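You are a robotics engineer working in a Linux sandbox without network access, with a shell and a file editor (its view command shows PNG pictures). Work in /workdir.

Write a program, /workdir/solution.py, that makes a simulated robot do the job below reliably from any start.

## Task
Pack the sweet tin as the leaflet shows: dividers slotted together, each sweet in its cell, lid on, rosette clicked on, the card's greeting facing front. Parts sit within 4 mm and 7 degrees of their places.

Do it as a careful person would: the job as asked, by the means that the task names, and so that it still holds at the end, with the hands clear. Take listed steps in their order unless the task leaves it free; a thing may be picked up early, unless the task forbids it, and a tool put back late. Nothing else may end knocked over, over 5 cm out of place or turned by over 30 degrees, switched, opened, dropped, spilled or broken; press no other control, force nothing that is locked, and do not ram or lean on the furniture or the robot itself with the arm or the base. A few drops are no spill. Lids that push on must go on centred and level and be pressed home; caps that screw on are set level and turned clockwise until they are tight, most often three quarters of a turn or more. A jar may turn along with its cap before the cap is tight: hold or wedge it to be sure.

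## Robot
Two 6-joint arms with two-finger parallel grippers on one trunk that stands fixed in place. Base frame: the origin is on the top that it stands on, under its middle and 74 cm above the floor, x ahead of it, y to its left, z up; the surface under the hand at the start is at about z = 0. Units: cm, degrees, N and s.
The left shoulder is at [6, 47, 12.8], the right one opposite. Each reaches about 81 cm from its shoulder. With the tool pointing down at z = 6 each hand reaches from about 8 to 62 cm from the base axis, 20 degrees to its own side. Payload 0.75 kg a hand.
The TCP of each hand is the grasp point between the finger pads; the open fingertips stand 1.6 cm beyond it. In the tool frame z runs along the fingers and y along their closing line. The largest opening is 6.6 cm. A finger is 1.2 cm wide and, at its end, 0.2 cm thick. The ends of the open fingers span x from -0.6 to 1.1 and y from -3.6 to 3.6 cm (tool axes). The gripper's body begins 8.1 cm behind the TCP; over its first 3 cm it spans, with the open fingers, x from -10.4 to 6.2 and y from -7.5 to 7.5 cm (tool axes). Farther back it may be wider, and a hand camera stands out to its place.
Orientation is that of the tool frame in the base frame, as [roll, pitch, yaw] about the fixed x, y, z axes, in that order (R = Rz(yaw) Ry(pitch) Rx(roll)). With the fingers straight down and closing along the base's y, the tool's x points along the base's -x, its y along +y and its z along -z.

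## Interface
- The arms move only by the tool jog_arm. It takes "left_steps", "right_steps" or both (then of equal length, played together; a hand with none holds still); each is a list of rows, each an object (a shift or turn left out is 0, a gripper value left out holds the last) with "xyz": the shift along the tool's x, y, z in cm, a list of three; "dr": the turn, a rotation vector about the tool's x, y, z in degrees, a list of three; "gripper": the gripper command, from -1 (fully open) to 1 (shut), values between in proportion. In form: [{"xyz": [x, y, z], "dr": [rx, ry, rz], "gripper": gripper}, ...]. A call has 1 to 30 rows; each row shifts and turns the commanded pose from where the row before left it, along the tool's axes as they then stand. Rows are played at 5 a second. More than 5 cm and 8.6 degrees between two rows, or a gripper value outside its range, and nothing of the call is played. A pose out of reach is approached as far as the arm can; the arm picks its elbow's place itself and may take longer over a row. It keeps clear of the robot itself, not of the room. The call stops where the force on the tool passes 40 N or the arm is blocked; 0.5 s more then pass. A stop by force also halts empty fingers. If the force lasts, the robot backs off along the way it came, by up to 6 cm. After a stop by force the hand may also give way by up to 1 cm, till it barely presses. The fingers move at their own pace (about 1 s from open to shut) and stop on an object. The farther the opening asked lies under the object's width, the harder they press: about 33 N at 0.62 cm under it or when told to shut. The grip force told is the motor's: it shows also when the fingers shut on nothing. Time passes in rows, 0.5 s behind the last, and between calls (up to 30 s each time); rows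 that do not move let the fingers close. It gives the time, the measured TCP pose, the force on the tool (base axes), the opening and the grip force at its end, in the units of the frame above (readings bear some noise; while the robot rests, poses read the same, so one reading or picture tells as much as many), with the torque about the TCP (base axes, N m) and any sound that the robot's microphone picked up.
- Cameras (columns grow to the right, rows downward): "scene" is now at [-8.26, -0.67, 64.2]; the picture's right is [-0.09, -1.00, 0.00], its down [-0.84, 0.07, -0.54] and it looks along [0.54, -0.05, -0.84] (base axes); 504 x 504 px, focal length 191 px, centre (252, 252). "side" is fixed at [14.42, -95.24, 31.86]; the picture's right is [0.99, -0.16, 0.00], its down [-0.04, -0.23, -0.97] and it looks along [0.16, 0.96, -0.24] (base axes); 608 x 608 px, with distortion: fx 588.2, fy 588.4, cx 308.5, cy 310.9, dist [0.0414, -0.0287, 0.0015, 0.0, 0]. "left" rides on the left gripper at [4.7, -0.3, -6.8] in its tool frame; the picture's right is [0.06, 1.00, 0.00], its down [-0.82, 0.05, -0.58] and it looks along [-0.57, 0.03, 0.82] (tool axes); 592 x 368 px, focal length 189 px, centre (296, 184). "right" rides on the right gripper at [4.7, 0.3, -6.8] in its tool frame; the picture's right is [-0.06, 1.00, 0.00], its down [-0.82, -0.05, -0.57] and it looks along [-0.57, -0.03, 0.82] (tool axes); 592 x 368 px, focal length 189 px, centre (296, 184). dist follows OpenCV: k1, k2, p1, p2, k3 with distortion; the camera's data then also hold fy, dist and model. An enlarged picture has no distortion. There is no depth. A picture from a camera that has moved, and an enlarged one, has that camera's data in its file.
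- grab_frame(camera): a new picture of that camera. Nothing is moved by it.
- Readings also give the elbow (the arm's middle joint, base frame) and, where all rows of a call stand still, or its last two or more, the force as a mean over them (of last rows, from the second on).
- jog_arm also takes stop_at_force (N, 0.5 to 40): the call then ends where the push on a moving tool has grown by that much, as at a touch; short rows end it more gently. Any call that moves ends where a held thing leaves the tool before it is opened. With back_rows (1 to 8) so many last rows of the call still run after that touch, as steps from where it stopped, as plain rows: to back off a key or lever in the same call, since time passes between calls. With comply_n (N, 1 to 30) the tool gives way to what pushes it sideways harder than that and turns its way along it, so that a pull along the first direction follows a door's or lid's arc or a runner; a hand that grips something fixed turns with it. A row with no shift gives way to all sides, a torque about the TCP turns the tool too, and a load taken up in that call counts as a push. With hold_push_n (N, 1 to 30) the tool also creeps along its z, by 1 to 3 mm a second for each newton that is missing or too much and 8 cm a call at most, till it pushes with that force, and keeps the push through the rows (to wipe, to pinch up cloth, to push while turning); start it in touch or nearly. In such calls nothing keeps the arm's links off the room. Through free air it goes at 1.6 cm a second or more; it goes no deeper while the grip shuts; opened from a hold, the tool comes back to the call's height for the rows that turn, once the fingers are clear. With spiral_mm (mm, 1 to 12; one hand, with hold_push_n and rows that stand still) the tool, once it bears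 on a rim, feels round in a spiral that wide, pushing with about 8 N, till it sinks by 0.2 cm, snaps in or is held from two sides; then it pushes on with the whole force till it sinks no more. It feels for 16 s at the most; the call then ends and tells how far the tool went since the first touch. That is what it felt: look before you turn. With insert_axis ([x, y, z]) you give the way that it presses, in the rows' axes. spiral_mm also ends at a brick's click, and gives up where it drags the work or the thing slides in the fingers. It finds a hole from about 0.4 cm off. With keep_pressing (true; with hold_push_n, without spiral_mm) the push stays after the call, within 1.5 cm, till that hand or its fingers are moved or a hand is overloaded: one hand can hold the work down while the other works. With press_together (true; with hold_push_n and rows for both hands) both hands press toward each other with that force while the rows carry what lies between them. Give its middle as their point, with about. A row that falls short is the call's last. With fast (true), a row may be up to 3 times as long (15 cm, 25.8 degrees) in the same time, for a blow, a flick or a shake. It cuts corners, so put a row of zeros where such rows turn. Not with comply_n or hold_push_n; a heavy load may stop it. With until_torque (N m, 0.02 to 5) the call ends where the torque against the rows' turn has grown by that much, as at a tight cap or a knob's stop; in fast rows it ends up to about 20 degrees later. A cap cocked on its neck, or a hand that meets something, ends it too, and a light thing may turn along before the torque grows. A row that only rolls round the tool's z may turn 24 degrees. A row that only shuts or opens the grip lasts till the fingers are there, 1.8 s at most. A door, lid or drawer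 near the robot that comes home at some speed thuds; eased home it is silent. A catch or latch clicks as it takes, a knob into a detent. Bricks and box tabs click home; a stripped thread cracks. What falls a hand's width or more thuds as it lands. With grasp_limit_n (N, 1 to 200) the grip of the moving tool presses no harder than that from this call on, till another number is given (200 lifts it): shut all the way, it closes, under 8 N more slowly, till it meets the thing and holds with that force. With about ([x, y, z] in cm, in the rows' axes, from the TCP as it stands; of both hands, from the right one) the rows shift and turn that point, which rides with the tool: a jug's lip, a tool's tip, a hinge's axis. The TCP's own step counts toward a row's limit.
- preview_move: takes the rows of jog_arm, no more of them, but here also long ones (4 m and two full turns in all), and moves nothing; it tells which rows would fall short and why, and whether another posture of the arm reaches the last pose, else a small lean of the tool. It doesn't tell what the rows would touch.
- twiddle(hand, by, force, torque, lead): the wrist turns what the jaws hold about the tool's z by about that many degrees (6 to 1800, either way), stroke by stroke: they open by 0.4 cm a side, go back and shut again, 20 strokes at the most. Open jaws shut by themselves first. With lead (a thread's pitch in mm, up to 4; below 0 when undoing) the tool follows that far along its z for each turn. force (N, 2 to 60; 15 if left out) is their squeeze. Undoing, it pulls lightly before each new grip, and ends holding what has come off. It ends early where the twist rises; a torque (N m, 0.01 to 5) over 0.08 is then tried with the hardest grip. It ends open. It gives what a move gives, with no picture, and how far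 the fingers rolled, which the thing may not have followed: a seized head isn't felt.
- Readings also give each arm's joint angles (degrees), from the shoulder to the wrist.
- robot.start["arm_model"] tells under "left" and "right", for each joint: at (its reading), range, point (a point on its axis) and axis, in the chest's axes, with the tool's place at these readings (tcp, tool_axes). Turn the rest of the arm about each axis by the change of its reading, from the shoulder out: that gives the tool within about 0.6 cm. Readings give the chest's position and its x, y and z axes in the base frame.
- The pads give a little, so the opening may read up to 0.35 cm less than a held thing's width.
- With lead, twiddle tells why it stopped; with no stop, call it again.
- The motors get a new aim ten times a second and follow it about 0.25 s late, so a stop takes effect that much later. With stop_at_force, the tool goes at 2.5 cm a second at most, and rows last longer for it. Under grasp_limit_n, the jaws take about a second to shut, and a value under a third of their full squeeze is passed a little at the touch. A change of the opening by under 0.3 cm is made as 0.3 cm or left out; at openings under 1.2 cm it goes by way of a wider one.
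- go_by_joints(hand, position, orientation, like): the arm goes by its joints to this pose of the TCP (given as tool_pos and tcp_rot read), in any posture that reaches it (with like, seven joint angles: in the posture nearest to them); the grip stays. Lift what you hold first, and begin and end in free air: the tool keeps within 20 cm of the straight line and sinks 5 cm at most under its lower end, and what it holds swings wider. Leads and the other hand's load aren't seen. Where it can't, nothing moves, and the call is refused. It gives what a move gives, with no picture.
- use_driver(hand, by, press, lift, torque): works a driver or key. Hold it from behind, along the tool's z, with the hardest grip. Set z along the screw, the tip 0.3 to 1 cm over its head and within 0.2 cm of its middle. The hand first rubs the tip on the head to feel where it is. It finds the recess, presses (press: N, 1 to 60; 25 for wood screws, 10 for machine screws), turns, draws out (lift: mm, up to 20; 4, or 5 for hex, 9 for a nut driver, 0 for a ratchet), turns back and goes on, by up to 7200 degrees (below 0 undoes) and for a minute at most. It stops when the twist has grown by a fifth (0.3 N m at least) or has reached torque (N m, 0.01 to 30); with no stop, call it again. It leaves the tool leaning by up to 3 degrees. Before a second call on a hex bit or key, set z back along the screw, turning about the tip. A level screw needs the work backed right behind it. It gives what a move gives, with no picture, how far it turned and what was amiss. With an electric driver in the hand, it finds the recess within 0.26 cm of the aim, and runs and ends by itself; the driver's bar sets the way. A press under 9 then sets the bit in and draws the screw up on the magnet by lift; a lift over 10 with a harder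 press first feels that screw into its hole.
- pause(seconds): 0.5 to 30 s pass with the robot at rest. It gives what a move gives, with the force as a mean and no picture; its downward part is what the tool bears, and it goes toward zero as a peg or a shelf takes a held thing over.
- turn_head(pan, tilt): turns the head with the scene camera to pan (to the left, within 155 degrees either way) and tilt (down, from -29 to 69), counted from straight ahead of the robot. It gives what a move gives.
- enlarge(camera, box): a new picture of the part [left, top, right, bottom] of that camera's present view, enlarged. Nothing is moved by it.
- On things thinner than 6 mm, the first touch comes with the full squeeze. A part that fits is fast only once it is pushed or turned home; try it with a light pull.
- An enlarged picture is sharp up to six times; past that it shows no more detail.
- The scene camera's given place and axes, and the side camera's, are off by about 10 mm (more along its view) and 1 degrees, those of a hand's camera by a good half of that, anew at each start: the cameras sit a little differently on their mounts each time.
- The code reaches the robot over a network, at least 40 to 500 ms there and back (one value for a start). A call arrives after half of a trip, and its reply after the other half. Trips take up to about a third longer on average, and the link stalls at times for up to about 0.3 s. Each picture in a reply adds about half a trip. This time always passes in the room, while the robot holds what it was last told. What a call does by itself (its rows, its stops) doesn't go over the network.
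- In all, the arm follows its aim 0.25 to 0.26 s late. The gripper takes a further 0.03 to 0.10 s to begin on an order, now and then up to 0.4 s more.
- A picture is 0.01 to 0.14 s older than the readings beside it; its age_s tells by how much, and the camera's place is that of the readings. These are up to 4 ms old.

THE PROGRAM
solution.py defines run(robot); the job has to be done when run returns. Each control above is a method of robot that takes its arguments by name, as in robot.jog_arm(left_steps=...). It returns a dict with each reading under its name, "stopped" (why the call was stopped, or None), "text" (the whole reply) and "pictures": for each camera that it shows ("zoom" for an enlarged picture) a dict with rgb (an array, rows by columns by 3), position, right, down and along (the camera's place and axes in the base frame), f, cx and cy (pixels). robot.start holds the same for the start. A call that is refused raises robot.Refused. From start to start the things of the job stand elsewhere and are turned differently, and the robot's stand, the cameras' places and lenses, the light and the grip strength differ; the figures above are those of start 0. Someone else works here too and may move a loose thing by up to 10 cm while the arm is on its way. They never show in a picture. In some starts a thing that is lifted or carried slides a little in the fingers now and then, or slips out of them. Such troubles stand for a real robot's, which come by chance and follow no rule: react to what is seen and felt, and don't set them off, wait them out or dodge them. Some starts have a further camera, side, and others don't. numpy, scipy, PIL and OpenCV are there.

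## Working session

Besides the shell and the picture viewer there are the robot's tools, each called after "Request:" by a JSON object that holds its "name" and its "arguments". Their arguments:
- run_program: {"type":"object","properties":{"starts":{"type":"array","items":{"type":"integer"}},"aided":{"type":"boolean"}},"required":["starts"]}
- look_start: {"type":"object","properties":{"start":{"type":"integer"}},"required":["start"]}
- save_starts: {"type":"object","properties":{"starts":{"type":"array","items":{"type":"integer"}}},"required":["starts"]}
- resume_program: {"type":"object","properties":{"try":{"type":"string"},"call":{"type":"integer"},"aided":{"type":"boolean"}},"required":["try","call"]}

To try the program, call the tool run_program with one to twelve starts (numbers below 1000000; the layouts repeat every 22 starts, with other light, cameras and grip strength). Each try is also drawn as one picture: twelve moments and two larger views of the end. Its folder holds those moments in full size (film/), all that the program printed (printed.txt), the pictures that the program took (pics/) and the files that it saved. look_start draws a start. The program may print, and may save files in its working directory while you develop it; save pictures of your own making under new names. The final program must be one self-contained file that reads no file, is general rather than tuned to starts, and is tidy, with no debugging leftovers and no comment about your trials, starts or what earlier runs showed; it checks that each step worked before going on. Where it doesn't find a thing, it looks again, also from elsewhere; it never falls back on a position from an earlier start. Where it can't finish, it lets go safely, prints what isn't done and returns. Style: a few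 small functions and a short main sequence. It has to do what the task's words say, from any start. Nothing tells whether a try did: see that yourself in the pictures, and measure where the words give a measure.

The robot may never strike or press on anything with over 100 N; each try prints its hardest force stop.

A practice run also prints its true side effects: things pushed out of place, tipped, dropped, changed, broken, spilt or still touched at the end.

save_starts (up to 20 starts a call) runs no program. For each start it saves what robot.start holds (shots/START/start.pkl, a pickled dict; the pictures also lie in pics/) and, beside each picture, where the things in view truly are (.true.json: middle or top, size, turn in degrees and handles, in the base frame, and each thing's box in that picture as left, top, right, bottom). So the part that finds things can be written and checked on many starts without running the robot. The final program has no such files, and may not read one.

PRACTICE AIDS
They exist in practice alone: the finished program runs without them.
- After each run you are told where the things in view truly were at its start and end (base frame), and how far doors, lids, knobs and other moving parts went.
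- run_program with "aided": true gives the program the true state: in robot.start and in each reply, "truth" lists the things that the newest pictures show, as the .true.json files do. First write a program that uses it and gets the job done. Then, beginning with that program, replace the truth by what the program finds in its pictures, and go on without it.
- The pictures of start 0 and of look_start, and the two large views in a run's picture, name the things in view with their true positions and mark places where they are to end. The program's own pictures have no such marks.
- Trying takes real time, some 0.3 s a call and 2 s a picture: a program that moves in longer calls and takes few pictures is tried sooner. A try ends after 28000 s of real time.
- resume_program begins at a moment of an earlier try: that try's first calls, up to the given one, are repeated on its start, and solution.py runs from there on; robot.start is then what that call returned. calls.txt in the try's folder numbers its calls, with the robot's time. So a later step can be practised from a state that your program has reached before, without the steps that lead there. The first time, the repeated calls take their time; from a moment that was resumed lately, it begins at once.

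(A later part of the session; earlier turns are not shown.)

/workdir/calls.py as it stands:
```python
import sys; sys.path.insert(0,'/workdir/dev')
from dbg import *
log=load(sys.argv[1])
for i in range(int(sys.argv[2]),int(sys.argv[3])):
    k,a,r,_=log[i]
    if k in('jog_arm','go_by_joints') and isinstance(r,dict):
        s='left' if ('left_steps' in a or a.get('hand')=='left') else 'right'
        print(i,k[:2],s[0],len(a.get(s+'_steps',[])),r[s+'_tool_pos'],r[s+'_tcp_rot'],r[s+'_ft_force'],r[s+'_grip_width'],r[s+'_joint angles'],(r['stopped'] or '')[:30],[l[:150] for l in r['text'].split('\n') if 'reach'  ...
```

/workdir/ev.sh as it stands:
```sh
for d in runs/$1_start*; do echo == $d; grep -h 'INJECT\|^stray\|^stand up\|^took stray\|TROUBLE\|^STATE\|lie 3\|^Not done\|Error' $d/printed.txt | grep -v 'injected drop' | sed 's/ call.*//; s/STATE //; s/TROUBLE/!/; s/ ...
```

Request:
{"name": "run_program", "arguments": {"starts": [113,115,116,117,118,119,120,121]}}

```text
start 113: the program ran to its end; ended at 1363 s after 912 calls; force stops 0; side effects: none; picture: runs/048_start113/film.png
truly, at the start (base frame, cm): sweet tin middle [40.2, 1.2, 2.3], turned 3.0 degrees; long divider middle [47.8, 30.5, 1.6], turned -90.0 degrees; long divider middle [51.3, 30.5, 1.6], turned -90.0 degrees; short divider middle [25.3, -23.0, 1.6], turned -90.0 degrees; short divider middle [28.7, -23.0, 1.6], turned -90.0 degrees; short divider middle [32.1, -23.0, 1.6], turned -90.0 degrees; carrot barfi middle [33.7, 39.1, 2.1], turned 152.0 degrees; pista peda middle [18.9, 41.8, 1.7], turned -71.0 degrees; coconut laddoo middle [26.8, 20.0, 2.1], turned 98.0 degrees; carrot barfi middle [12.7, 32.5, 1.7], turned -79.0 degrees; besan laddoo middle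 [19.0, 35.2, 1.7], turned 119.0 degrees; carrot barfi middle [40.8, 41.0, 2.1], turned 51.0 degrees; besan laddoo middle [32.8, 25.6, 2.1], turned 0.0 degrees; pista peda middle [16.8, 25.3, 1.7], turned 147.0 degrees; coconut laddoo middle [33.8, 20.0, 2.1], turned 4.0 degrees; besan laddoo middle [40.8, 34.0, 2.1], turned 98.0 degrees
truly, at the end (base frame, cm): sweet tin middle [21.7, 3.0, 2.3], turned 1.0 degrees; long divider middle [21.6, 5.8, 1.8], turned 1.0 degrees; long divider middle [21.7, 0.3, 1.8], turned 1.0 degrees; short divider middle [16.2, 2.9, 1.8], turned -89.0 degrees; short divider middle [27.1, 3.1, 1.8], turned -89.0 degrees; short divider middle [21.6, 3.0, 1.8], turned -89.0 degrees; carrot barfi middle [13.3, 8.5, 2.3], turned 123.0 degrees; pista peda middle [24.4, -2.5, 2.3], turned -146.0 degrees; coconut laddoo middle [13.5, -2.6, 2.3], turned -171.0 degrees; carrot barfi middle [18.9, 3.0, 2.3], turned -64.0 degrees; besan laddoo middle [19.1, -2.5, 2.3], turned 75.0 degrees; carrot barfi middle [29.8, 8.6, 2.3], turned -69.0 degrees; besan laddoo middle [24.4, 3.0, 2.3], turned 1.0 degrees; pista peda middle [29.9, 3.2, 2.3], turned -152.0 degrees; coconut laddoo middle [24.2, 8.5, 2.3], turned -26.0 degrees; besan laddoo middle [13.6, 2.9, 2.3], turned 84.0 degrees
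inspect card 1.11 [0.85 0.82] [ 0.01  0.03  0.05  0.21  0.04 -0.39]
STATE s20 call 911 time 1357.3
---------------------------------------------------------------------------------------------------------------------------------------------------------------------------------------------------------------------------------------------------------------------------------------------------------------------------------------------------------------------------------------------------------------------------------------------------------------------------------------------------------------------------------------------------------------------------------------------------------------------------------------------------------------------------------------------------------------------------------------------------------------------------------------------------------------------------------------------------------------------------------------------------------------------------------------------------------------------------------------------------------------------------------------------------------------------------------------------------------------------------------------------------------------------------------------------------------------------------------------------------------------------------------------------------------------------------------------------------------------------------------------------------------------------------------------------------------------------------------------------------------------------------------------------------------------------------------------------------------------------------------------------------------------------------------------------------------------------------------------------------------------------------------------------------------------------------------------------------------------------------------------------------------------------------------------------------------------------------------------------------------------------------------------------------------------------------------------------------------------------------------------------------------------------------------------------------------------------------------------------------------------------------------------------------------------------------------------------------------------------------------------------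---------------------------------------------------------------------------------------------------

start 115: the program ran to its end; ended at 1636 s after 920 calls; force stops 0; side effects: none; picture: runs/048_start115/film.png
truly, at the start (base frame, cm): sweet tin middle [39.9, -3.4, 2.3], turned -92.0 degrees; long divider middle [47.8, 25.5, 1.6], turned -90.0 degrees; long divider middle [51.3, 25.5, 1.6], turned -90.0 degrees; short divider middle [25.3, -28.0, 1.6], turned -90.0 degrees; short divider middle [28.7, -28.0, 1.6], turned -90.0 degrees; short divider middle [32.1, -28.0, 1.6], turned -90.0 degrees; carrot barfi middle [33.3, 27.0, 2.1], turned 114.0 degrees; pista peda middle [26.8, 22.0, 2.1], turned 4.0 degrees; coconut laddoo middle [26.8, 15.0, 2.1], turned 98.0 degrees; carrot barfi middle [15.3, 36.1, 1.7], turned 120.0 degrees; besan laddoo middle [11.5, 23.2, 1.7], turned 24.0 degrees; carrot barfi middle [40.8, 36.0, 2.1], turned 51.0 degrees; besan laddoo middle [32.7, 34.7, 2.1], turned 122.0 degrees; pista peda middle [27.1, 27.9, 2.1], turned -83.0 degrees; coconut laddoo middle [33.8, 15.0, 2.1], turned 4.0 degrees; besan laddoo middle [40.8, 29.0, 2.1], turned 98.0 degrees
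truly, at the end (base frame, cm): sweet tin middle [20.6, -2.1, 2.3], turned -91.0 degrees; long divider middle [23.4, -2.0, 1.8], turned -91.0 degrees; long divider middle [17.9, -1.9, 1.8], turned -91.0 degrees; short divider middle [20.7, 3.6, 1.8], turned 179.0 degrees; short divider middle [20.6, -7.5, 1.8], turned 179.0 degrees; short divider middle [20.7, -2.0, 1.8], turned 179.0 degrees; carrot barfi middle [26.3, 6.1, 2.3], turned 8.0 degrees; pista peda middle [20.5, -10.2, 2.3], turned -176.0 degrees; coconut laddoo middle [15.4, 6.3, 2.3], turned 113.0 degrees; carrot barfi middle [20.6, 0.8, 2.3], turned 121.0 degrees; besan laddoo middle [20.6, -4.5, 2.3], turned 55.0 degrees; carrot barfi middle [26.0, -10.4, 2.3], turned -175.0 degrees; besan laddoo middle [15.2, 1.0, 2.3], turned 122.0 degrees; pista peda middle [26.1, 0.6, 2.3], turned -39.0 degrees; coconut laddoo middle [15.1, -10.3, 2.3], turned 94.0 degrees; besan laddoo middle [20.8, 6.3, 2.3], turned 67.0 degrees
inspect card 1.21 [0.9  0.93] [ 0.01 -0.05  0.06  0.22  0.01  0.22]
STATE s20 call 919 time 1629.7
-------------------------------------------------------------------------------------------------------------------------------------------------------------------------------------------------------------------------------------------------------------------------------------------------------------------------------------------------------------------------------------------------------------------------------------------------------------------------------------------------------------------------------------------------------------------------------------------------------------------------------------------------------------------------------------------------------------------------------------------------------------------------------------------------------------------------------------------------------------------------------------------------------------------------------------------------------------------------------------------------------------------------------------------------------------------------------------------------------------------------------------------------------------------------------------------------------------------------------------------------------------------------------------------------------------------------------------------------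-----------------------------------------------------------------------------------------------------------------------------------------------------------------------------------------------------------------------------------------------------------------------------------------------------------------------------------------------------------------------------------------------------------------------------------------------------------------------------------------------------------------------------------------------------------------------------------------------------------------------------------------------------------------------------------------------------------------------------------------------------------------------------------------------------------------------------------------------------------------------------------------------------------------------------------------------------------------------------------------------------------------------------------------------------------------------------------------------------------------------------------------------

start 116: the program ran to its end; ended at 1758 s after 1033 calls; force stops 0; side effects: none; picture: runs/048_start116/film.png
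truly, at the start (base frame, cm): sweet tin middle [43.1, 1.7, 2.3], turned -89.0 degrees; long divider middle [47.8, 30.5, 1.6], turned -90.0 degrees; long divider middle [51.3, 30.5, 1.6], turned -90.0 degrees; short divider middle [25.3, -23.0, 1.6], turned -90.0 degrees; short divider middle [28.7, -23.0, 1.6], turned -90.0 degrees; short divider middle [32.1, -23.0, 1.6], turned -90.0 degrees; carrot barfi middle [29.7, 43.0, 2.1], turned -114.0 degrees; pista peda middle [26.8, 27.0, 2.1], turned 4.0 degrees; coconut laddoo middle [26.8, 20.0, 2.1], turned 98.0 degrees; carrot barfi middle [13.9, 25.9, 1.7], turned 0.0 degrees; besan laddoo middle [17.9, 34.0, 1.7], turned 174.0 degrees; carrot barfi middle [40.8, 41.0, 2.1], turned 51.0 degrees; besan laddoo middle [31.3, 35.2, 2.1], turned -129.0 degrees; pista peda middle [33.8, 27.0, 2.1], turned -121.0 degrees; coconut laddoo middle [33.8, 20.0, 2.1], turned 4.0 degrees; besan laddoo middle [40.8, 34.0, 2.1], turned 98.0 degrees
truly, at the end (base frame, cm): sweet tin middle [20.6, 0.9, 2.3], turned -89.0 degrees; long divider middle [23.4, 0.9, 1.8], turned -89.0 degrees; long divider middle [17.9, 0.8, 1.8], turned -89.0 degrees; short divider middle [20.6, 6.4, 1.8], turned -179.0 degrees; short divider middle [20.7, -4.6, 1.8], turned -180.0 degrees; short divider middle [20.7, 0.8, 1.8], turned -179.0 degrees; carrot barfi middle [26.2, -7.4, 2.3], turned 37.0 degrees; pista peda middle [26.2, 3.6, 2.3], turned 50.0 degrees; coconut laddoo middle [15.0, 9.1, 2.3], turned 113.0 degrees; carrot barfi middle [25.9, 9.2, 2.3], turned -59.0 degrees; besan laddoo middle [15.0, 3.5, 2.3], turned -171.0 degrees; carrot barfi middle [20.6, 3.7, 2.3], turned 21.0 degrees; besan laddoo middle [20.5, 9.2, 2.3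], turned -160.0 degrees; pista peda middle [15.3, -2.1, 2.3], turned -121.0 degrees; coconut laddoo middle [26.2, -1.7, 2.3], turned 49.0 degrees; besan laddoo middle [20.7, -1.9, 2.3], turned 68.0 degrees
nspect card 1.21 [0.9  0.93] [ 0.02 -0.07  0.04  0.23  0.15  0.23]
STATE s20 call 1032 time 1752.1
------------------------------------------------------------------------------------------------------------------------------------------------------------------------------------------------------------------------------------------------------------------------------------------------------------------------------------------------------------------------------------------------------------------------------------------------------------------------------------------------------------------------------------------------------------------------------------------------------------------------------------------------------------------------------------------------------------------------------------------------------------------------------------------------------------------------------------------------------------------------------------------------------------------------------------------------------------------------------------------------------------------------------------------------------------------------------------------------------------------------------------------------------------------------------------------------------------------------------------------------------------------------------------------------------------------------------------------------------------------------------------------------------------------------------------------------------------------------------------------------------------------------------------------------------------------------------------------------------------------------------------------------------------------------------------------------------------------------------------------------------------------------------------------------------------------------------------------------------------------------------------------------------------------------------------------------------------------------------------------------------------------------------------------------------------------------------------------------------------------------------------------------------------------------------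------------------------------------------------------------------------------------------------------------------------------------------------------------------------------------------------------------------------------------------------------------------------------------------------------------------

start 117: the program ran to its end; ended at 1592 s after 1033 calls; force stops 0; side effects: none; picture: runs/048_start117/film.png
truly, at the start (base frame, cm): sweet tin middle [37.0, -2.5, 2.3], turned -91.0 degrees; long divider middle [42.8, 25.5, 1.6], turned -90.0 degrees; long divider middle [46.3, 25.5, 1.6], turned -90.0 degrees; short divider middle [20.3, -28.0, 1.6], turned -90.0 degrees; short divider middle [23.7, -28.0, 1.6], turned -90.0 degrees; short divider middle [27.1, -28.0, 1.6], turned -90.0 degrees; carrot barfi middle [9.9, 30.8, 1.7], turned -36.0 degrees; pista peda middle [21.8, 22.0, 2.1], turned 4.0 degrees; coconut laddoo middle [21.8, 15.0, 2.1], turned 98.0 degrees; carrot barfi middle [15.4, 23.7, 1.7], turned 101.0 degrees; besan laddoo middle [24.8, 31.0, 2.1], turned -8.0 degrees; carrot barfi middle [35.8, 36.0, 2.1], turned 51.0 degrees; besan laddoo middle [26.2, 37.1, 2.1], turned -172.0 degrees; pista peda middle [28.8, 22.0, 2.1], turned -121.0 degrees; coconut laddoo middle [28.8, 15.0, 2.1], turned 4.0 degrees; besan laddoo middle [35.8, 29.0, 2.1], turned 98.0 degrees
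truly, at the end (base frame, cm): sweet tin middle [19.4, -2.0, 2.3], turned -90.0 degrees; long divider middle [22.1, -2.0, 1.8], turned -90.0 degrees; long divider middle [16.6, -1.9, 1.8], turned -91.0 degrees; short divider middle [19.5, 3.5, 1.8], turned 179.0 degrees; short divider middle [19.4, -7.5, 1.8], turned 180.0 degrees; short divider middle [19.4, -1.9, 1.8], turned 180.0 degrees; carrot barfi middle [25.1, 6.2, 2.3], turned -97.0 degrees; pista peda middle [24.9, 0.8, 2.3], turned 62.0 degrees; coconut laddoo middle [13.9, 6.2, 2.3], turned 112.0 degrees; carrot barfi middle [24.7, -10.3, 2.3], turned -53.0 degrees; besan laddoo middle [13.8, 0.8, 2.3], turned 6.0 degrees; carrot barfi middle [19.5, 0.7, 2.3], turned 20.0 degrees; besan laddoo middle [19.4, 6.3, 2.3], turned 157.0 degrees; pista peda middle [19.3, -10.3, 2.3], turned 58.0 degrees; coconut laddoo middle [13.9, -10.1, 2.3], turned 110.0 degrees; besan laddoo middle [19.4, -4.8, 2.3], turned 82.0 degrees
.04]
inspect card 1.22 [0.92 0.94] [0.22 0.02 0.05 0.29 0.01 0.04]
STATE s20 call 1032 time 1586.5
----------------------------------------------------------------------------------------------------------------------------------------------------------------------------------------------------------------------------------------------------------------------------------------------------------------------------------------------------------------------------------------------------------------------------------------------------------------------------------------------------------------------------------------------------------------------------------------------------------------------------------------------------------------------------------------------------------------------------------------------------------------------------------------------------------------------------------------------------------------------------------------------------------------------------------------------------------------------------------------------------------------------------------------------------------------------------------------------------------------------------------------------------------------------------------------------------------------------------------------------------------------------------------------------------------------------------------------------------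--------------------------------------------------------------------------------------------------------------------------------------------------------------------------------------------------------------------------------------------------------------------------------------------------------------------------------------------------------------------------------------------------------------------------------------------------------------------------------------------------------------------------------------------------------------------------------------------------------------------------------------------------------------------------------------------------------------------------------------------------------------------------------------------------------------------------------------------------------------------------------------------------------------------------------------------------------------------------------------------------------------------------------------------------------------------------------------------------------------------------------------------

start 118: the program ran to its end; ended at 1379 s after 1038 calls; force stops 0; side effects: none; picture: runs/048_start118/film.png
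truly, at the start (base frame, cm): sweet tin middle [42.7, 1.1, 2.3], turned -91.0 degrees; long divider middle [47.8, 30.5, 1.6], turned -90.0 degrees; long divider middle [51.3, 30.5, 1.6], turned -90.0 degrees; short divider middle [25.3, -23.0, 1.6], turned -90.0 degrees; short divider middle [28.7, -23.0, 1.6], turned -90.0 degrees; short divider middle [32.1, -23.0, 1.6], turned -90.0 degrees; carrot barfi middle [29.3, 40.6, 2.1], turned -20.0 degrees; pista peda middle [24.7, 29.8, 2.1], turned -33.0 degrees; coconut laddoo middle [26.8, 20.0, 2.1], turned 98.0 degrees; carrot barfi middle [12.1, 35.4, 1.7], turned -92.0 degrees; besan laddoo middle [14.5, 26.8, 1.7], turned 36.0 degrees; carrot barfi middle [40.8, 41.0, 2.1], turned 51.0 degrees; besan laddoo middle [33.8, 34.0, 2.1], turned 145.0 degrees; pista peda middle [33.8, 27.0, 2.1], turned -121.0 degrees; coconut laddoo middle [33.8, 20.0, 2.1], turned 4.0 degrees; besan laddoo middle [40.8, 34.0, 2.1], turned 98.0 degrees
truly, at the end (base frame, cm): sweet tin middle [20.0, -0.9, 2.3], turned -91.0 degrees; long divider middle [22.8, -0.9, 1.8], turned -91.0 degrees; long divider middle [17.3, -0.8, 1.8], turned -91.0 degrees; short divider middle [20.1, 4.6, 1.8], turned 179.0 degrees; short divider middle [19.9, -6.3, 1.8], turned 179.0 degrees; short divider middle [20.0, -0.9, 1.8], turned 179.0 degrees; carrot barfi middle [25.5, 7.2, 2.3], turned -139.0 degrees; pista peda middle [19.9, -9.1, 2.3], turned -9.0 degrees; coconut laddoo middle [26.8, 20.0, 2.1], turned 98.0 degrees; carrot barfi middle [20.1, 1.9, 2.3], turned -77.0 degrees; besan laddoo middle [14.5, 1.9, 2.3], turned 158.0 degrees; carrot barfi middle [25.4, -9.2, 2.3], turned -159.0 degrees; besan laddoo middle [20.0,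 -3.4, 2.3], turned 132.0 degrees; pista peda middle [13.8, -4.1, 2.5], turned -104.0 degrees; coconut laddoo middle [33.8, 20.0, 2.1], turned 4.0 degrees; besan laddoo middle [20.2, 7.4, 2.3], turned 54.0 degrees
y of the left hand: pista peda, coconut laddoo, coconut laddoo, coconut laddoo, lid, rosette, card
-----------------------------------------------------------------------------------------------------------------------------------------------------------------------------------------------------------------------------------------------------------------------------------------------------------------------------------------------------------------------------------------------------------------------------------------------------------------------------------------------------------------------------------------------------------------------------------------------------------------------------------------------------------------------------------------------------------------------------------------------------------------------------------------------------------------------------------------------------------------------------------------------------------------------------------------------------------------------------------------------------------------------------------------------------------------------------------------------------------------------------------------------------------------------------------------------------------------------------------------------------------------------------------------------------------------------------------------------------------------------------------------------------------------------------------------------------------------------------------------------------------------------------------------------------------------------------------------------------------------------------------------------------------------------------------------------------------------------------------------------------------------------------------------------------------------------------------------------------------------------------------------------------------------------------------------------------------------------------------------------------------------------------------------------------------------------------------------------------------------------------------------------------------------------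-------------------------------------------------------------------------------------------------------------------------------------------------------------------------------------------------------------------------------------------------------------------------------------------------------------------------

start 119: the program ran to its end; ended at 1506 s after 928 calls; force stops 0; side effects: none; picture: runs/048_start119/film.png
truly, at the start (base frame, cm): sweet tin middle [37.0, -2.7, 2.3], turned -89.0 degrees; long divider middle [42.8, 25.5, 1.6], turned -90.0 degrees; long divider middle [46.3, 25.5, 1.6], turned -90.0 degrees; short divider middle [20.3, -28.0, 1.6], turned -90.0 degrees; short divider middle [23.7, -28.0, 1.6], turned -90.0 degrees; short divider middle [27.1, -28.0, 1.6], turned -90.0 degrees; carrot barfi middle [9.8, 34.0, 1.7], turned -23.0 degrees; pista peda middle [28.7, 21.3, 2.1], turned -40.0 degrees; coconut laddoo middle [21.8, 15.0, 2.1], turned 98.0 degrees; carrot barfi middle [9.4, 21.4, 1.7], turned 88.0 degrees; besan laddoo middle [22.2, 27.6, 2.1], turned 7.0 degrees; carrot barfi middle [35.8, 36.0, 2.1], turned 51.0 degrees; besan laddoo middle [28.2, 36.4, 2.1], turned -22.0 degrees; pista peda middle [20.7, 36.7, 2.1], turned -27.0 degrees; coconut laddoo middle [28.8, 15.0, 2.1], turned 4.0 degrees; besan laddoo middle [35.8, 29.0, 2.1], turned 98.0 degrees
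truly, at the end (base frame, cm): sweet tin middle [20.5, -2.4, 2.3], turned -91.0 degrees; long divider middle [23.3, -2.4, 1.8], turned -91.0 degrees; long divider middle [17.8, -2.3, 1.8], turned -91.0 degrees; short divider middle [20.6, 3.2, 1.8], turned 179.0 degrees; short divider middle [20.4, -7.8, 1.8], turned 179.0 degrees; short divider middle [20.5, -2.4, 1.8], turned 179.0 degrees; carrot barfi middle [20.5, 0.5, 2.3], turned 5.0 degrees; pista peda middle [20.3, -10.5, 2.3], turned 140.0 degrees; coconut laddoo middle [14.8, -10.5, 2.3], turned -158.0 degrees; carrot barfi middle [26.1, 5.9, 2.3], turned 43.0 degrees; besan laddoo middle [15.0, 0.5, 2.3], turned 36.0 degrees; carrot barfi middle [25.8, -10.5, 2.3], turned -145.0 degrees; besan laddoo middle [20.7, 5.9, 2.3], turned -52.0 degrees; pista peda middle [15.0, -4.9, 2.3], turned -13.0 degrees; coconut laddoo middle [15.1, 6.0, 2.3], turned 19.0 degrees; besan laddoo middle [20.4, -5.0, 2.3], turned 81.0 degrees
inspect card 1.18 [0.93 0.84] [ 0.21 -0.    0.05 -2.28 -0.1   0.1 ]
STATE s20 call 927 time 1500.4
-------------------------------------------------------------------------------------------------------------------------------------------------------------------------------------------------------------------------------------------------------------------------------------------------------------------------------------------------------------------------------------------------------------------------------------------------------------------------------------------------------------------------------------------------------------------------------------------------------------------------------------------------------------------------------------------------------------------------------------------------------------------------------------------------------------------------------------------------------------------------------------------------------------------------------------------------------------------------------------------------------------------------------------------------------------------------------------------------------------------------------------------------------------------------------------------------------------------------------------------------------------------------------------------------------------------------------------------------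-----------------------------------------------------------------------------------------------------------------------------------------------------------------------------------------------------------------------------------------------------------------------------------------------------------------------------------------------------------------------------------------------------------------------------------------------------------------------------------------------------------------------------------------------------------------------------------------------------------------------------------------------------------------------------------------------------------------------------------------------------------------------------------------------------------------------------------------------------------------------------------------------------------------------------------------------------------------------------------------------------------------------------------------------------------------------------------------------------------------------------------------------

start 120: the program ran to its end; ended at 1362 s after 951 calls; force stops 0; side effects: none; picture: runs/048_start120/film.png
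truly, at the start (base frame, cm): sweet tin middle [36.7, -3.9, 2.3], turned -88.0 degrees; long divider middle [42.8, 25.5, 1.6], turned -90.0 degrees; long divider middle [46.3, 25.5, 1.6], turned -90.0 degrees; short divider middle [20.3, -28.0, 1.6], turned -90.0 degrees; short divider middle [23.7, -28.0, 1.6], turned -90.0 degrees; short divider middle [27.1, -28.0, 1.6], turned -90.0 degrees; carrot barfi middle [21.8, 36.0, 2.1], turned -90.0 degrees; pista peda middle [21.8, 22.0, 2.1], turned 4.0 degrees; coconut laddoo middle [21.8, 15.0, 2.1], turned 98.0 degrees; carrot barfi middle [28.8, 36.0, 2.1], turned -168.0 degrees; besan laddoo middle [28.2, 24.3, 2.1], turned -10.0 degrees; carrot barfi middle [35.8, 36.0, 2.1], turned 51.0 degrees; besan laddoo middle [8.9, 19.3, 1.7], turned -162.0 degrees; pista peda middle [8.8, 33.3, 1.7], turned -41.0 degrees; coconut laddoo middle [28.8, 15.0, 2.1], turned 4.0 degrees; besan laddoo middle [35.8, 29.0, 2.1], turned 98.0 degrees
truly, at the end (base frame, cm): sweet tin middle [20.6, -2.5, 2.3], turned -89.0 degrees; long divider middle [23.4, -2.5, 1.8], turned -89.0 degrees; long divider middle [17.9, -2.6, 1.8], turned -89.0 degrees; short divider middle [20.5, 3.0, 1.8], turned -179.0 degrees; short divider middle [20.7, -8.0, 1.8], turned -179.0 degrees; short divider middle [20.7, -2.5, 1.8], turned -179.0 degrees; carrot barfi middle [26.0, 5.9, 2.3], turned 166.0 degrees; pista peda middle [26.0, 0.3, 2.3], turned 63.0 degrees; coconut laddoo middle [15.0, 5.8, 2.3], turned 113.0 degrees; carrot barfi middle [26.1, -10.7, 2.3], turned -4.0 degrees; besan laddoo middle [20.5, 5.9, 2.3], turned -25.0 degrees; carrot barfi middle [20.6, 0.2, 2.3], turned 20.0 degrees; besan laddoo middle [15.0, 0.2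, 2.3], turned -103.0 degrees; pista peda middle [15.2, -5.3, 2.3], turned 3.0 degrees; coconut laddoo middle [15.3, -10.7, 2.3], turned 109.0 degrees; besan laddoo middle [20.6, -5.2, 2.3], turned 82.0 degrees

inspect card 1.1 [0.79 0.89] [-0.15 -0.06  0.01  2.49 -0.28  0.16]
STATE s20 call 950 time 1357.4
--------------------------------------------------------------------------------------------------------------------------------------------------------------------------------------------------------------------------------------------------------------------------------------------------------------------------------------------------------------------------------------------------------------------------------------------------------------------------------------------------------------------------------------------------------------------------------------------------------------------------------------------------------------------------------------------------------------------------------------------------------------------------------------------------------------------------------------------------------------------------------------------------------------------------------------------------------------------------------------------------------------------------------------------------------------------------------------------------------------------------------------------------------------------------------------------------------------------------------------------------------------------------------------------------------------------------------------------------------------------------------------------------------------------------------------------------------------------------------------------------------------------------------------------------------------------------------------------------------------------------------------------------------------------------------------------------------------------------------------------------------------------------------------------------------------------------------------------------------------------------------------------------------------------------------------------------------------------------------------------------------------------------------------------------------------------------------------------------------------------------------------------------------------------------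----------------------------------------------------------------------------------------------------------------------------------------------------------------------------------------------------------------------------------------------------------------------------------------------------------------------

start 121: the program ran to its end; ended at 1737 s after 1037 calls; force stops 0; side effects: none; picture: runs/048_start121/film.png
truly, at the start (base frame, cm): sweet tin middle [41.6, -4.0, 2.3], turned -94.0 degrees; long divider middle [47.8, 25.5, 1.6], turned -90.0 degrees; long divider middle [51.3, 25.5, 1.6], turned -90.0 degrees; short divider middle [25.3, -28.0, 1.6], turned -90.0 degrees; short divider middle [28.7, -28.0, 1.6], turned -90.0 degrees; short divider middle [32.1, -28.0, 1.6], turned -90.0 degrees; carrot barfi middle [16.0, 32.2, 1.7], turned -85.0 degrees; pista peda middle [26.8, 22.0, 2.1], turned 4.0 degrees; coconut laddoo middle [26.8, 15.0, 2.1], turned 98.0 degrees; carrot barfi middle [24.5, 36.2, 2.1], turned 97.0 degrees; besan laddoo middle [30.5, 33.7, 2.1], turned -147.0 degrees; carrot barfi middle [40.8, 36.0, 2.1], turned 51.0 degrees; besan laddoo middle [19.7, 20.2, 1.7], turned -50.0 degrees; pista peda middle [33.8, 22.0, 2.1], turned -121.0 degrees; coconut laddoo middle [33.8, 15.0, 2.1], turned 4.0 degrees; besan laddoo middle [40.8, 29.0, 2.1], turned 98.0 degrees
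truly, at the end (base frame, cm): sweet tin middle [19.5, -2.5, 2.3], turned -90.0 degrees; long divider middle [22.3, -2.6, 1.8], turned -89.0 degrees; long divider middle [16.8, -2.6, 1.8], turned -89.0 degrees; short divider middle [19.5, 2.9, 1.8], turned -180.0 degrees; short divider middle [19.6, -8.1, 1.8], turned -180.0 degrees; short divider middle [19.5, -2.6, 1.8], turned -179.0 degrees; carrot barfi middle [19.6, 0.3, 2.3], turned -71.0 degrees; pista peda middle [19.7, -10.8, 2.3], turned -176.0 degrees; coconut laddoo middle [25.0, -5.3, 2.3], turned 128.0 degrees; carrot barfi middle [25.0, 5.7, 2.3], turned -9.0 degrees; besan laddoo middle [19.5, 5.9, 2.3], turned -178.0 degrees; carrot barfi middle [25.0, -10.8, 2.3], turned -160.0 degrees; besan laddoo middle [14.1, 0.1, 2.3], turned -20.0 degrees; pista peda middle [25.0, 0.2, 2.3], turned -77.0 degrees; coconut laddoo middle [14.0, 5.6, 2.3], turned 3.0 degrees; besan laddoo middle [19.5, -5.3, 2.3], turned 82.0 degrees
nspect card 1.21 [0.91 0.93] [ 0.04 -0.06  0.06  0.31  0.03  0.33]
STATE s20 call 1036 time 1731.3
---------------------------------------------------------------------------------------------------------------------------------------------------------------------------------------------------------------------------------------------------------------------------------------------------------------------------------------------------------------------------------------------------------------------------------------------------------------------------------------------------------------------------------------------------------------------------------------------------------------------------------------------------------------------------------------------------------------------------------------------------------------------------------------------------------------------------------------------------------------------------------------------------------------------------------------------------------------------------------------------------------------------------------------------------------------------------------------------------------------------------------------------------------------------------------------------------------------------------------------------------------------------------------------------------------------------------------------------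---------------------------------------------------------------------------------------------------------------------------------------------------------------------------------------------------------------------------------------------------------------------------------------------------------------------------------------------------------------------------------------------------------------------------------------------------------------------------------------------------------------------------------------------------------------------------------------------------------------------------------------------------------------------------------------------------------------------------------------------------------------------------------------------------------------------------------------------------------------------------------------------------------------------------------------------------------------------------------------------------------------------------------------------------------------------------------------------------------------------------------------------------
```

```bash
cd /workdir; bash ev.sh 048 1100 | sed 's/s[0-9]*|\(s[0-9]*|\)*\(s[0-9]*|\)/..\2/g' | grep -v '^$'; sed -n '/STATE s13/,$p' runs/048_start118/printed.txt | grep -v '^---\|scene\| lie 1' | cut -c1-170 | head -60
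```

```text
== runs/048_start113
..s14|! the W is not where it wa..s20|
== runs/048_start115
..s20|
== runs/048_start116
..s20|
== runs/048_start117
..s13|! stopped in row 12 the held thing left the tool| #266|stray G 3 [32.44 10.5 2.43] 18.0 9.7|stand up 0.28 [ 0. -0. 90.] [0.01 0. 0. ] 4.7 4.0 [12. 18. 1.75]|took 3.64|..s20|
== runs/048_start118
..s7|! the R is not between the finger..s10| #275|stray Y 3 [14.69 2.44 2.32] 73.0 6.4|stand up 1.73 [ 2.62 -19.89 14.85] [-0. -0.01 1.2 ] 4.1 25.0 [12. 18. 1.75]|took 3.34|..s13|! stopped in row 12 the held thing left the tool|! something is in the way of the left hand|Not done, as something is in the way of the left hand: G, W, coconut laddoo, coconut laddoo, lid, ro|
== runs/048_start119
..s20|
== runs/048_start120
..s20|
== runs/048_start121
..s20|
STATE s13 call 912 time 1227.5
plan pista peda left 5.46 [ 33.5   27.99   0.25  -0.    -0.   -30.  ] [ 14.73  -3.09   0.6    0.     0.   -29.44] [ 0. -0.  0.]
  #343 pista peda q0.98 w0.95 n183 d [ 0.01 -0.06  0.21  0.   -0.    0.  ]
  #344 pista peda q0.96 w0.92 n186 d [ 0.02 -0.04  0.01  0.    0.    0.  ]
  #345 pista peda q0.96 w0.92 n163 d [-0.04  0.4   0.   -0.    0.    0.  ]
took pista peda 3.52 [ 0.01 -0.62 -0.01  0.45 -0.04 -0.04]
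  #346 tin q0.85 w0.73 n432 d [-0.05  0.09  0.05 -0.17 -0.15 -0.23]
  #347 pista peda q0.81 w0.59 n200 d [-0.01  0.02 -0.    0.    0.    0.  ]
stage 0 miss [ 0.3   0.2   1.22  1.54 -0.8   0.53] held [-0.4   0.02 -3.71  0.45  0.04 -0.04]
  #348 tin q0.79 w0.68 n397 d [ 0.01 -0.11  0.03 -0.4  -0.04 -0.12]
  #349 pista peda q0.96 w0.92 n191 d [-0.01  0.    0.01  0.    0.    0.  ]
stage 0 miss [ 0.13  0.02 -0.03  0.09 -0.33  0.15] held [-0.41  0.02 -3.7   0.45  0.04 -0.04]
TROUBLE the left arm fell short: stopped in row 12 (left hand): the held thing left the tool; the commanded pose is now the measured one
  #350 tin q0.96 w0.88 n696 d [-0.02  0.64 -0.06  0.16  0.78 -2.39]
tin [ 20.24  -0.25   0.     0.     0.   -89.39] berth [ 20.   -0.2   0.    0.    0.  -90. ]
TROUBLE something is in the way of the left hand
  #351 tin q0.96 w0.89 n691 d [-0.02  0.64  0.    0.01 -0.02 -2.4 ]
tin [ 20.24  -0.25   0.     0.     0.   -89.4 ] berth [ 20.   -0.2   0.    0.    0.  -90. ]
TROUBLE something is in the way of the left hand
TROUBLE something is in the way of the left hand
  #352 tin q0.96 w0.89 n690 d [-0.02  0.64 -0.    0.    0.01 -2.39]
tin [ 20.24  -0.25   0.     0.     0.   -89.39] berth [ 20.   -0.2   0.    0.    0.  -90. ]
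TROUBLE something is in the way of the left hand
  #353 tin q0.96 w0.89 n695 d [-0.02  0.64  0.   -0.01 -0.03 -2.41]
tin [ 20.24  -0.25   0.     0.     0.   -89.41] berth [ 20.   -0.2   0.    0.    0.  -90. ]
TROUBLE something is in the way of the left hand
  #354 tin q0.96 w0.90 n693 d [-0.02  0.64 -0.    0.01  0.02 -2.4 ]
tin [ 20.24  -0.25   0.     0.     0.   -89.4 ] berth [ 20.   -0.2   0.    0.    0.  -90. ]
TROUBLE something is in the way of the left hand
  #355 tin q0.96 w0.89 n693 d [-0.02  0.64 -0.    0.01 -0.02 -2.4 ]
tin [ 20.24  -0.25   0.     0.     0.   -89.4 ] berth [ 20.   -0.2   0.    0.    0.  -90. ]
TROUBLE something is in the way of the left hand
Not done, as something is in the way of the left hand: pista peda, coconut laddoo, coconut laddoo, coconut laddoo, lid, rosette, card
```

```bash
cd /workdir && python calls.py 048_start118 936 1000 | cut -c1-175 | head -48
```

```text
937 jo l 8 [14.52, -4.41, 8.29] [-179.3, 2.7, 151.8] [0.7, -0.6, -0.7] 3.52 [81.2, 34.6, 0.0, 66.7, -1.7, 76.6, 53.3]  []
938 jo l 5 [14.42, -4.44, 8.65] [-178.8, 2.5, 151.5] [-0.3, 3.4, -1.4] 3.52 [81.2, 34.2, 0.0, 66.6, -1.3, 76.7, 52.9]  []
939 jo l 5 [14.57, -4.49, 8.37] [-179.1, 2.3, 152.4] [-0.3, 6.4, -2.9] 3.52 [81.0, 34.9, 0.0, 66.1, -1.3, 77.0, 53.6]  []
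940 jo l 5 [14.5, -4.49, 8.39] [-179.0, 2.3, 151.7] [-0.2, 1.9, -2.0] 3.52 [81.1, 34.7, 0.0, 66.3, -1.2, 76.8, 52.9]  []
941 jo l 5 [14.51, -4.56, 8.43] [-178.7, 2.5, 151.8] [1.0, -4.6, -0.8] 3.52 [81.1, 34.6, 0.0, 66.4, -1.2, 76.5, 53.1]  []
942 jo l 5 [14.38, -4.56, 8.46] [-178.6, 2.2, 151.8] [1.2, -5.3, 0.3] 3.52 [81.1, 34.6, 0.0, 66.4, -0.9, 76.6, 53.1]  []
945 jo l 12 [13.23, -4.66, 5.0] [-176.6, -0.3, 152.0] [0.3, -1.4, 4.9] 2.64 [81.2, 36.2, 0.0, 70.3, 2.5, 71.0, 52.3] stopped in row 12 (left hand): []
946 jo l 2 [13.31, -4.65, 4.99] [-176.7, -0.2, 151.9] [0.6, -3.6, 1.1] 3.41 [81.1, 36.2, 0.0, 70.3, 2.3, 71.0, 52.3]  []
947 jo l 7 [13.1, -4.24, 10.56] [-178.1, -1.2, 152.0] [1.3, -0.3, -3.7] 3.41 [81.3, 33.9, 0.0, 63.5, 2.2, 81.8, 53.0]  []
948 go l 0 [13.03, -4.18, 9.46] [-178.4, -1.5, 152.6] [0.5, -1.6, 3.2] 3.41 [81.3, 34.4, 0.0, 64.7, 2.2, 80.4, 53.5]  []
949 jo l 20 [26.79, 39.16, 20.42] [178.5, 0.9, 161.6] [-1.3, 1.2, -1.7] 3.41 [22.0, -26.4, 0.0, 120.1, -1.5, 85.5, 3.7]  []
960 jo l 19 [13.89, -4.09, 6.45] [179.4, 0.8, 152.6] [-0.9, 6.6, -2.0] 3.41 [81.6, 36.3, 0.0, 67.3, -1.0, 76.5, 54.4]  []
961 jo l 2 [14.02, -4.11, 6.48] [179.2, 1.1, 152.5] [-0.8, 5.1, -1.2] 4.22 [81.6, 36.3, 0.0, 67.2, -1.3, 76.5, 54.4]  []
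962 jo l 6 [13.94, -3.86, 10.88] [178.1, 0.4, 152.7] [1.0, 0.1, -4.1] 4.22 [81.6, 35.0, 0.0, 61.0, -1.3, 85.3, 54.4]  []
963 go l 0 [13.94, -3.75, 9.8] [177.9, 0.3, 153.1] [1.1, -1.7, 2.6] 4.22 [81.7, 35.3, 0.0, 62.6, -1.4, 83.6, 54.9]  []
964 jo l 19 [26.66, 39.12, 20.48] [178.9, 0.8, 162.0] [-1.5, 0.7, -0.8] 4.22 [21.9, -26.5, 0.0, 120.1, -1.1, 85.8, 4.0]  []
975 jo l 19 [14.06, -4.26, 6.5] [179.0, 1.6, 152.4] [0.6, -7.7, 0.8] 4.22 [81.8, 36.6, 0.0, 66.8, -1.9, 76.6, 54.6]  []
976 jo l 2 [13.93, -4.19, 6.4] [179.2, 1.1, 152.4] [0.8, -9.7, 0.6] 5.02 [81.7, 36.5, 0.0, 66.9, -1.4, 76.6, 54.4]  []
977 jo l 6 [13.93, -3.84, 11.09] [178.3, 0.5, 152.5] [-1.0, 0.4, -3.8] 5.02 [81.7, 34.8, 0.0, 60.9, -1.4, 85.4, 54.3]  []
978 go l 0 [13.91, -3.76, 9.95] [178.1, 0.3, 153.0] [-0.3, -1.8, 2.3] 5.02 [81.7, 35.1, 0.0, 62.6, -1.3, 83.7, 54.8]  []
979 jo l 21 [26.75, 38.99, 20.29] [179.0, 0.7, 161.9] [-0.7, 1.3, 0.1] 5.02 [22.0, -26.2, 0.0, 120.2, -1.0, 85.5, 4.0]  []
990 go l 0 [26.77, 39.03, 19.29] [178.8, 0.3, 162.3] [-0.2, 0.5, 4.4] 5.02 [22.2, -25.7, 0.0, 121.8, -1.3, 83.8, 4.5]  []
991 jo l 20 [13.85, -4.08, 6.4] [179.0, 1.4, 152.3] [0.3, -8.3, 1.1] 5.02 [81.9, 36.2, 0.0, 67.5, -1.7, 76.3, 54.5]  []
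992 jo l 2 [13.79, -4.11, 6.4] [179.2, 1.2, 152.3] [0.4, -4.1, 0.3] 5.83 [81.9, 36.2, 0.0, 67.5, -1.4, 76.2, 54.5]  []
993 jo l 6 [13.85, -3.88, 10.87] [178.1, 0.4, 152.3] [-0.8, -0.8, -4.3] 5.83 [81.8, 35.0, 0.0, 60.9, -1.4, 85.4, 54.2]  []
994 go l 0 [13.86, -3.82, 9.75] [177.8, 0.3, 152.9] [1.1, -2.2, 2.5] 5.83 [81.8, 35.5, 0.0, 62.3, -1.4, 83.8, 54.8]  []
995 jo l 19 [26.63, 39.16, 20.4] [178.9, 0.9, 162.0] [-0.5, 1.4, -0.1] 5.83 [21.8, -26.6, 0.0, 120.3, -1.1, 85.6, 3.9]  []
```

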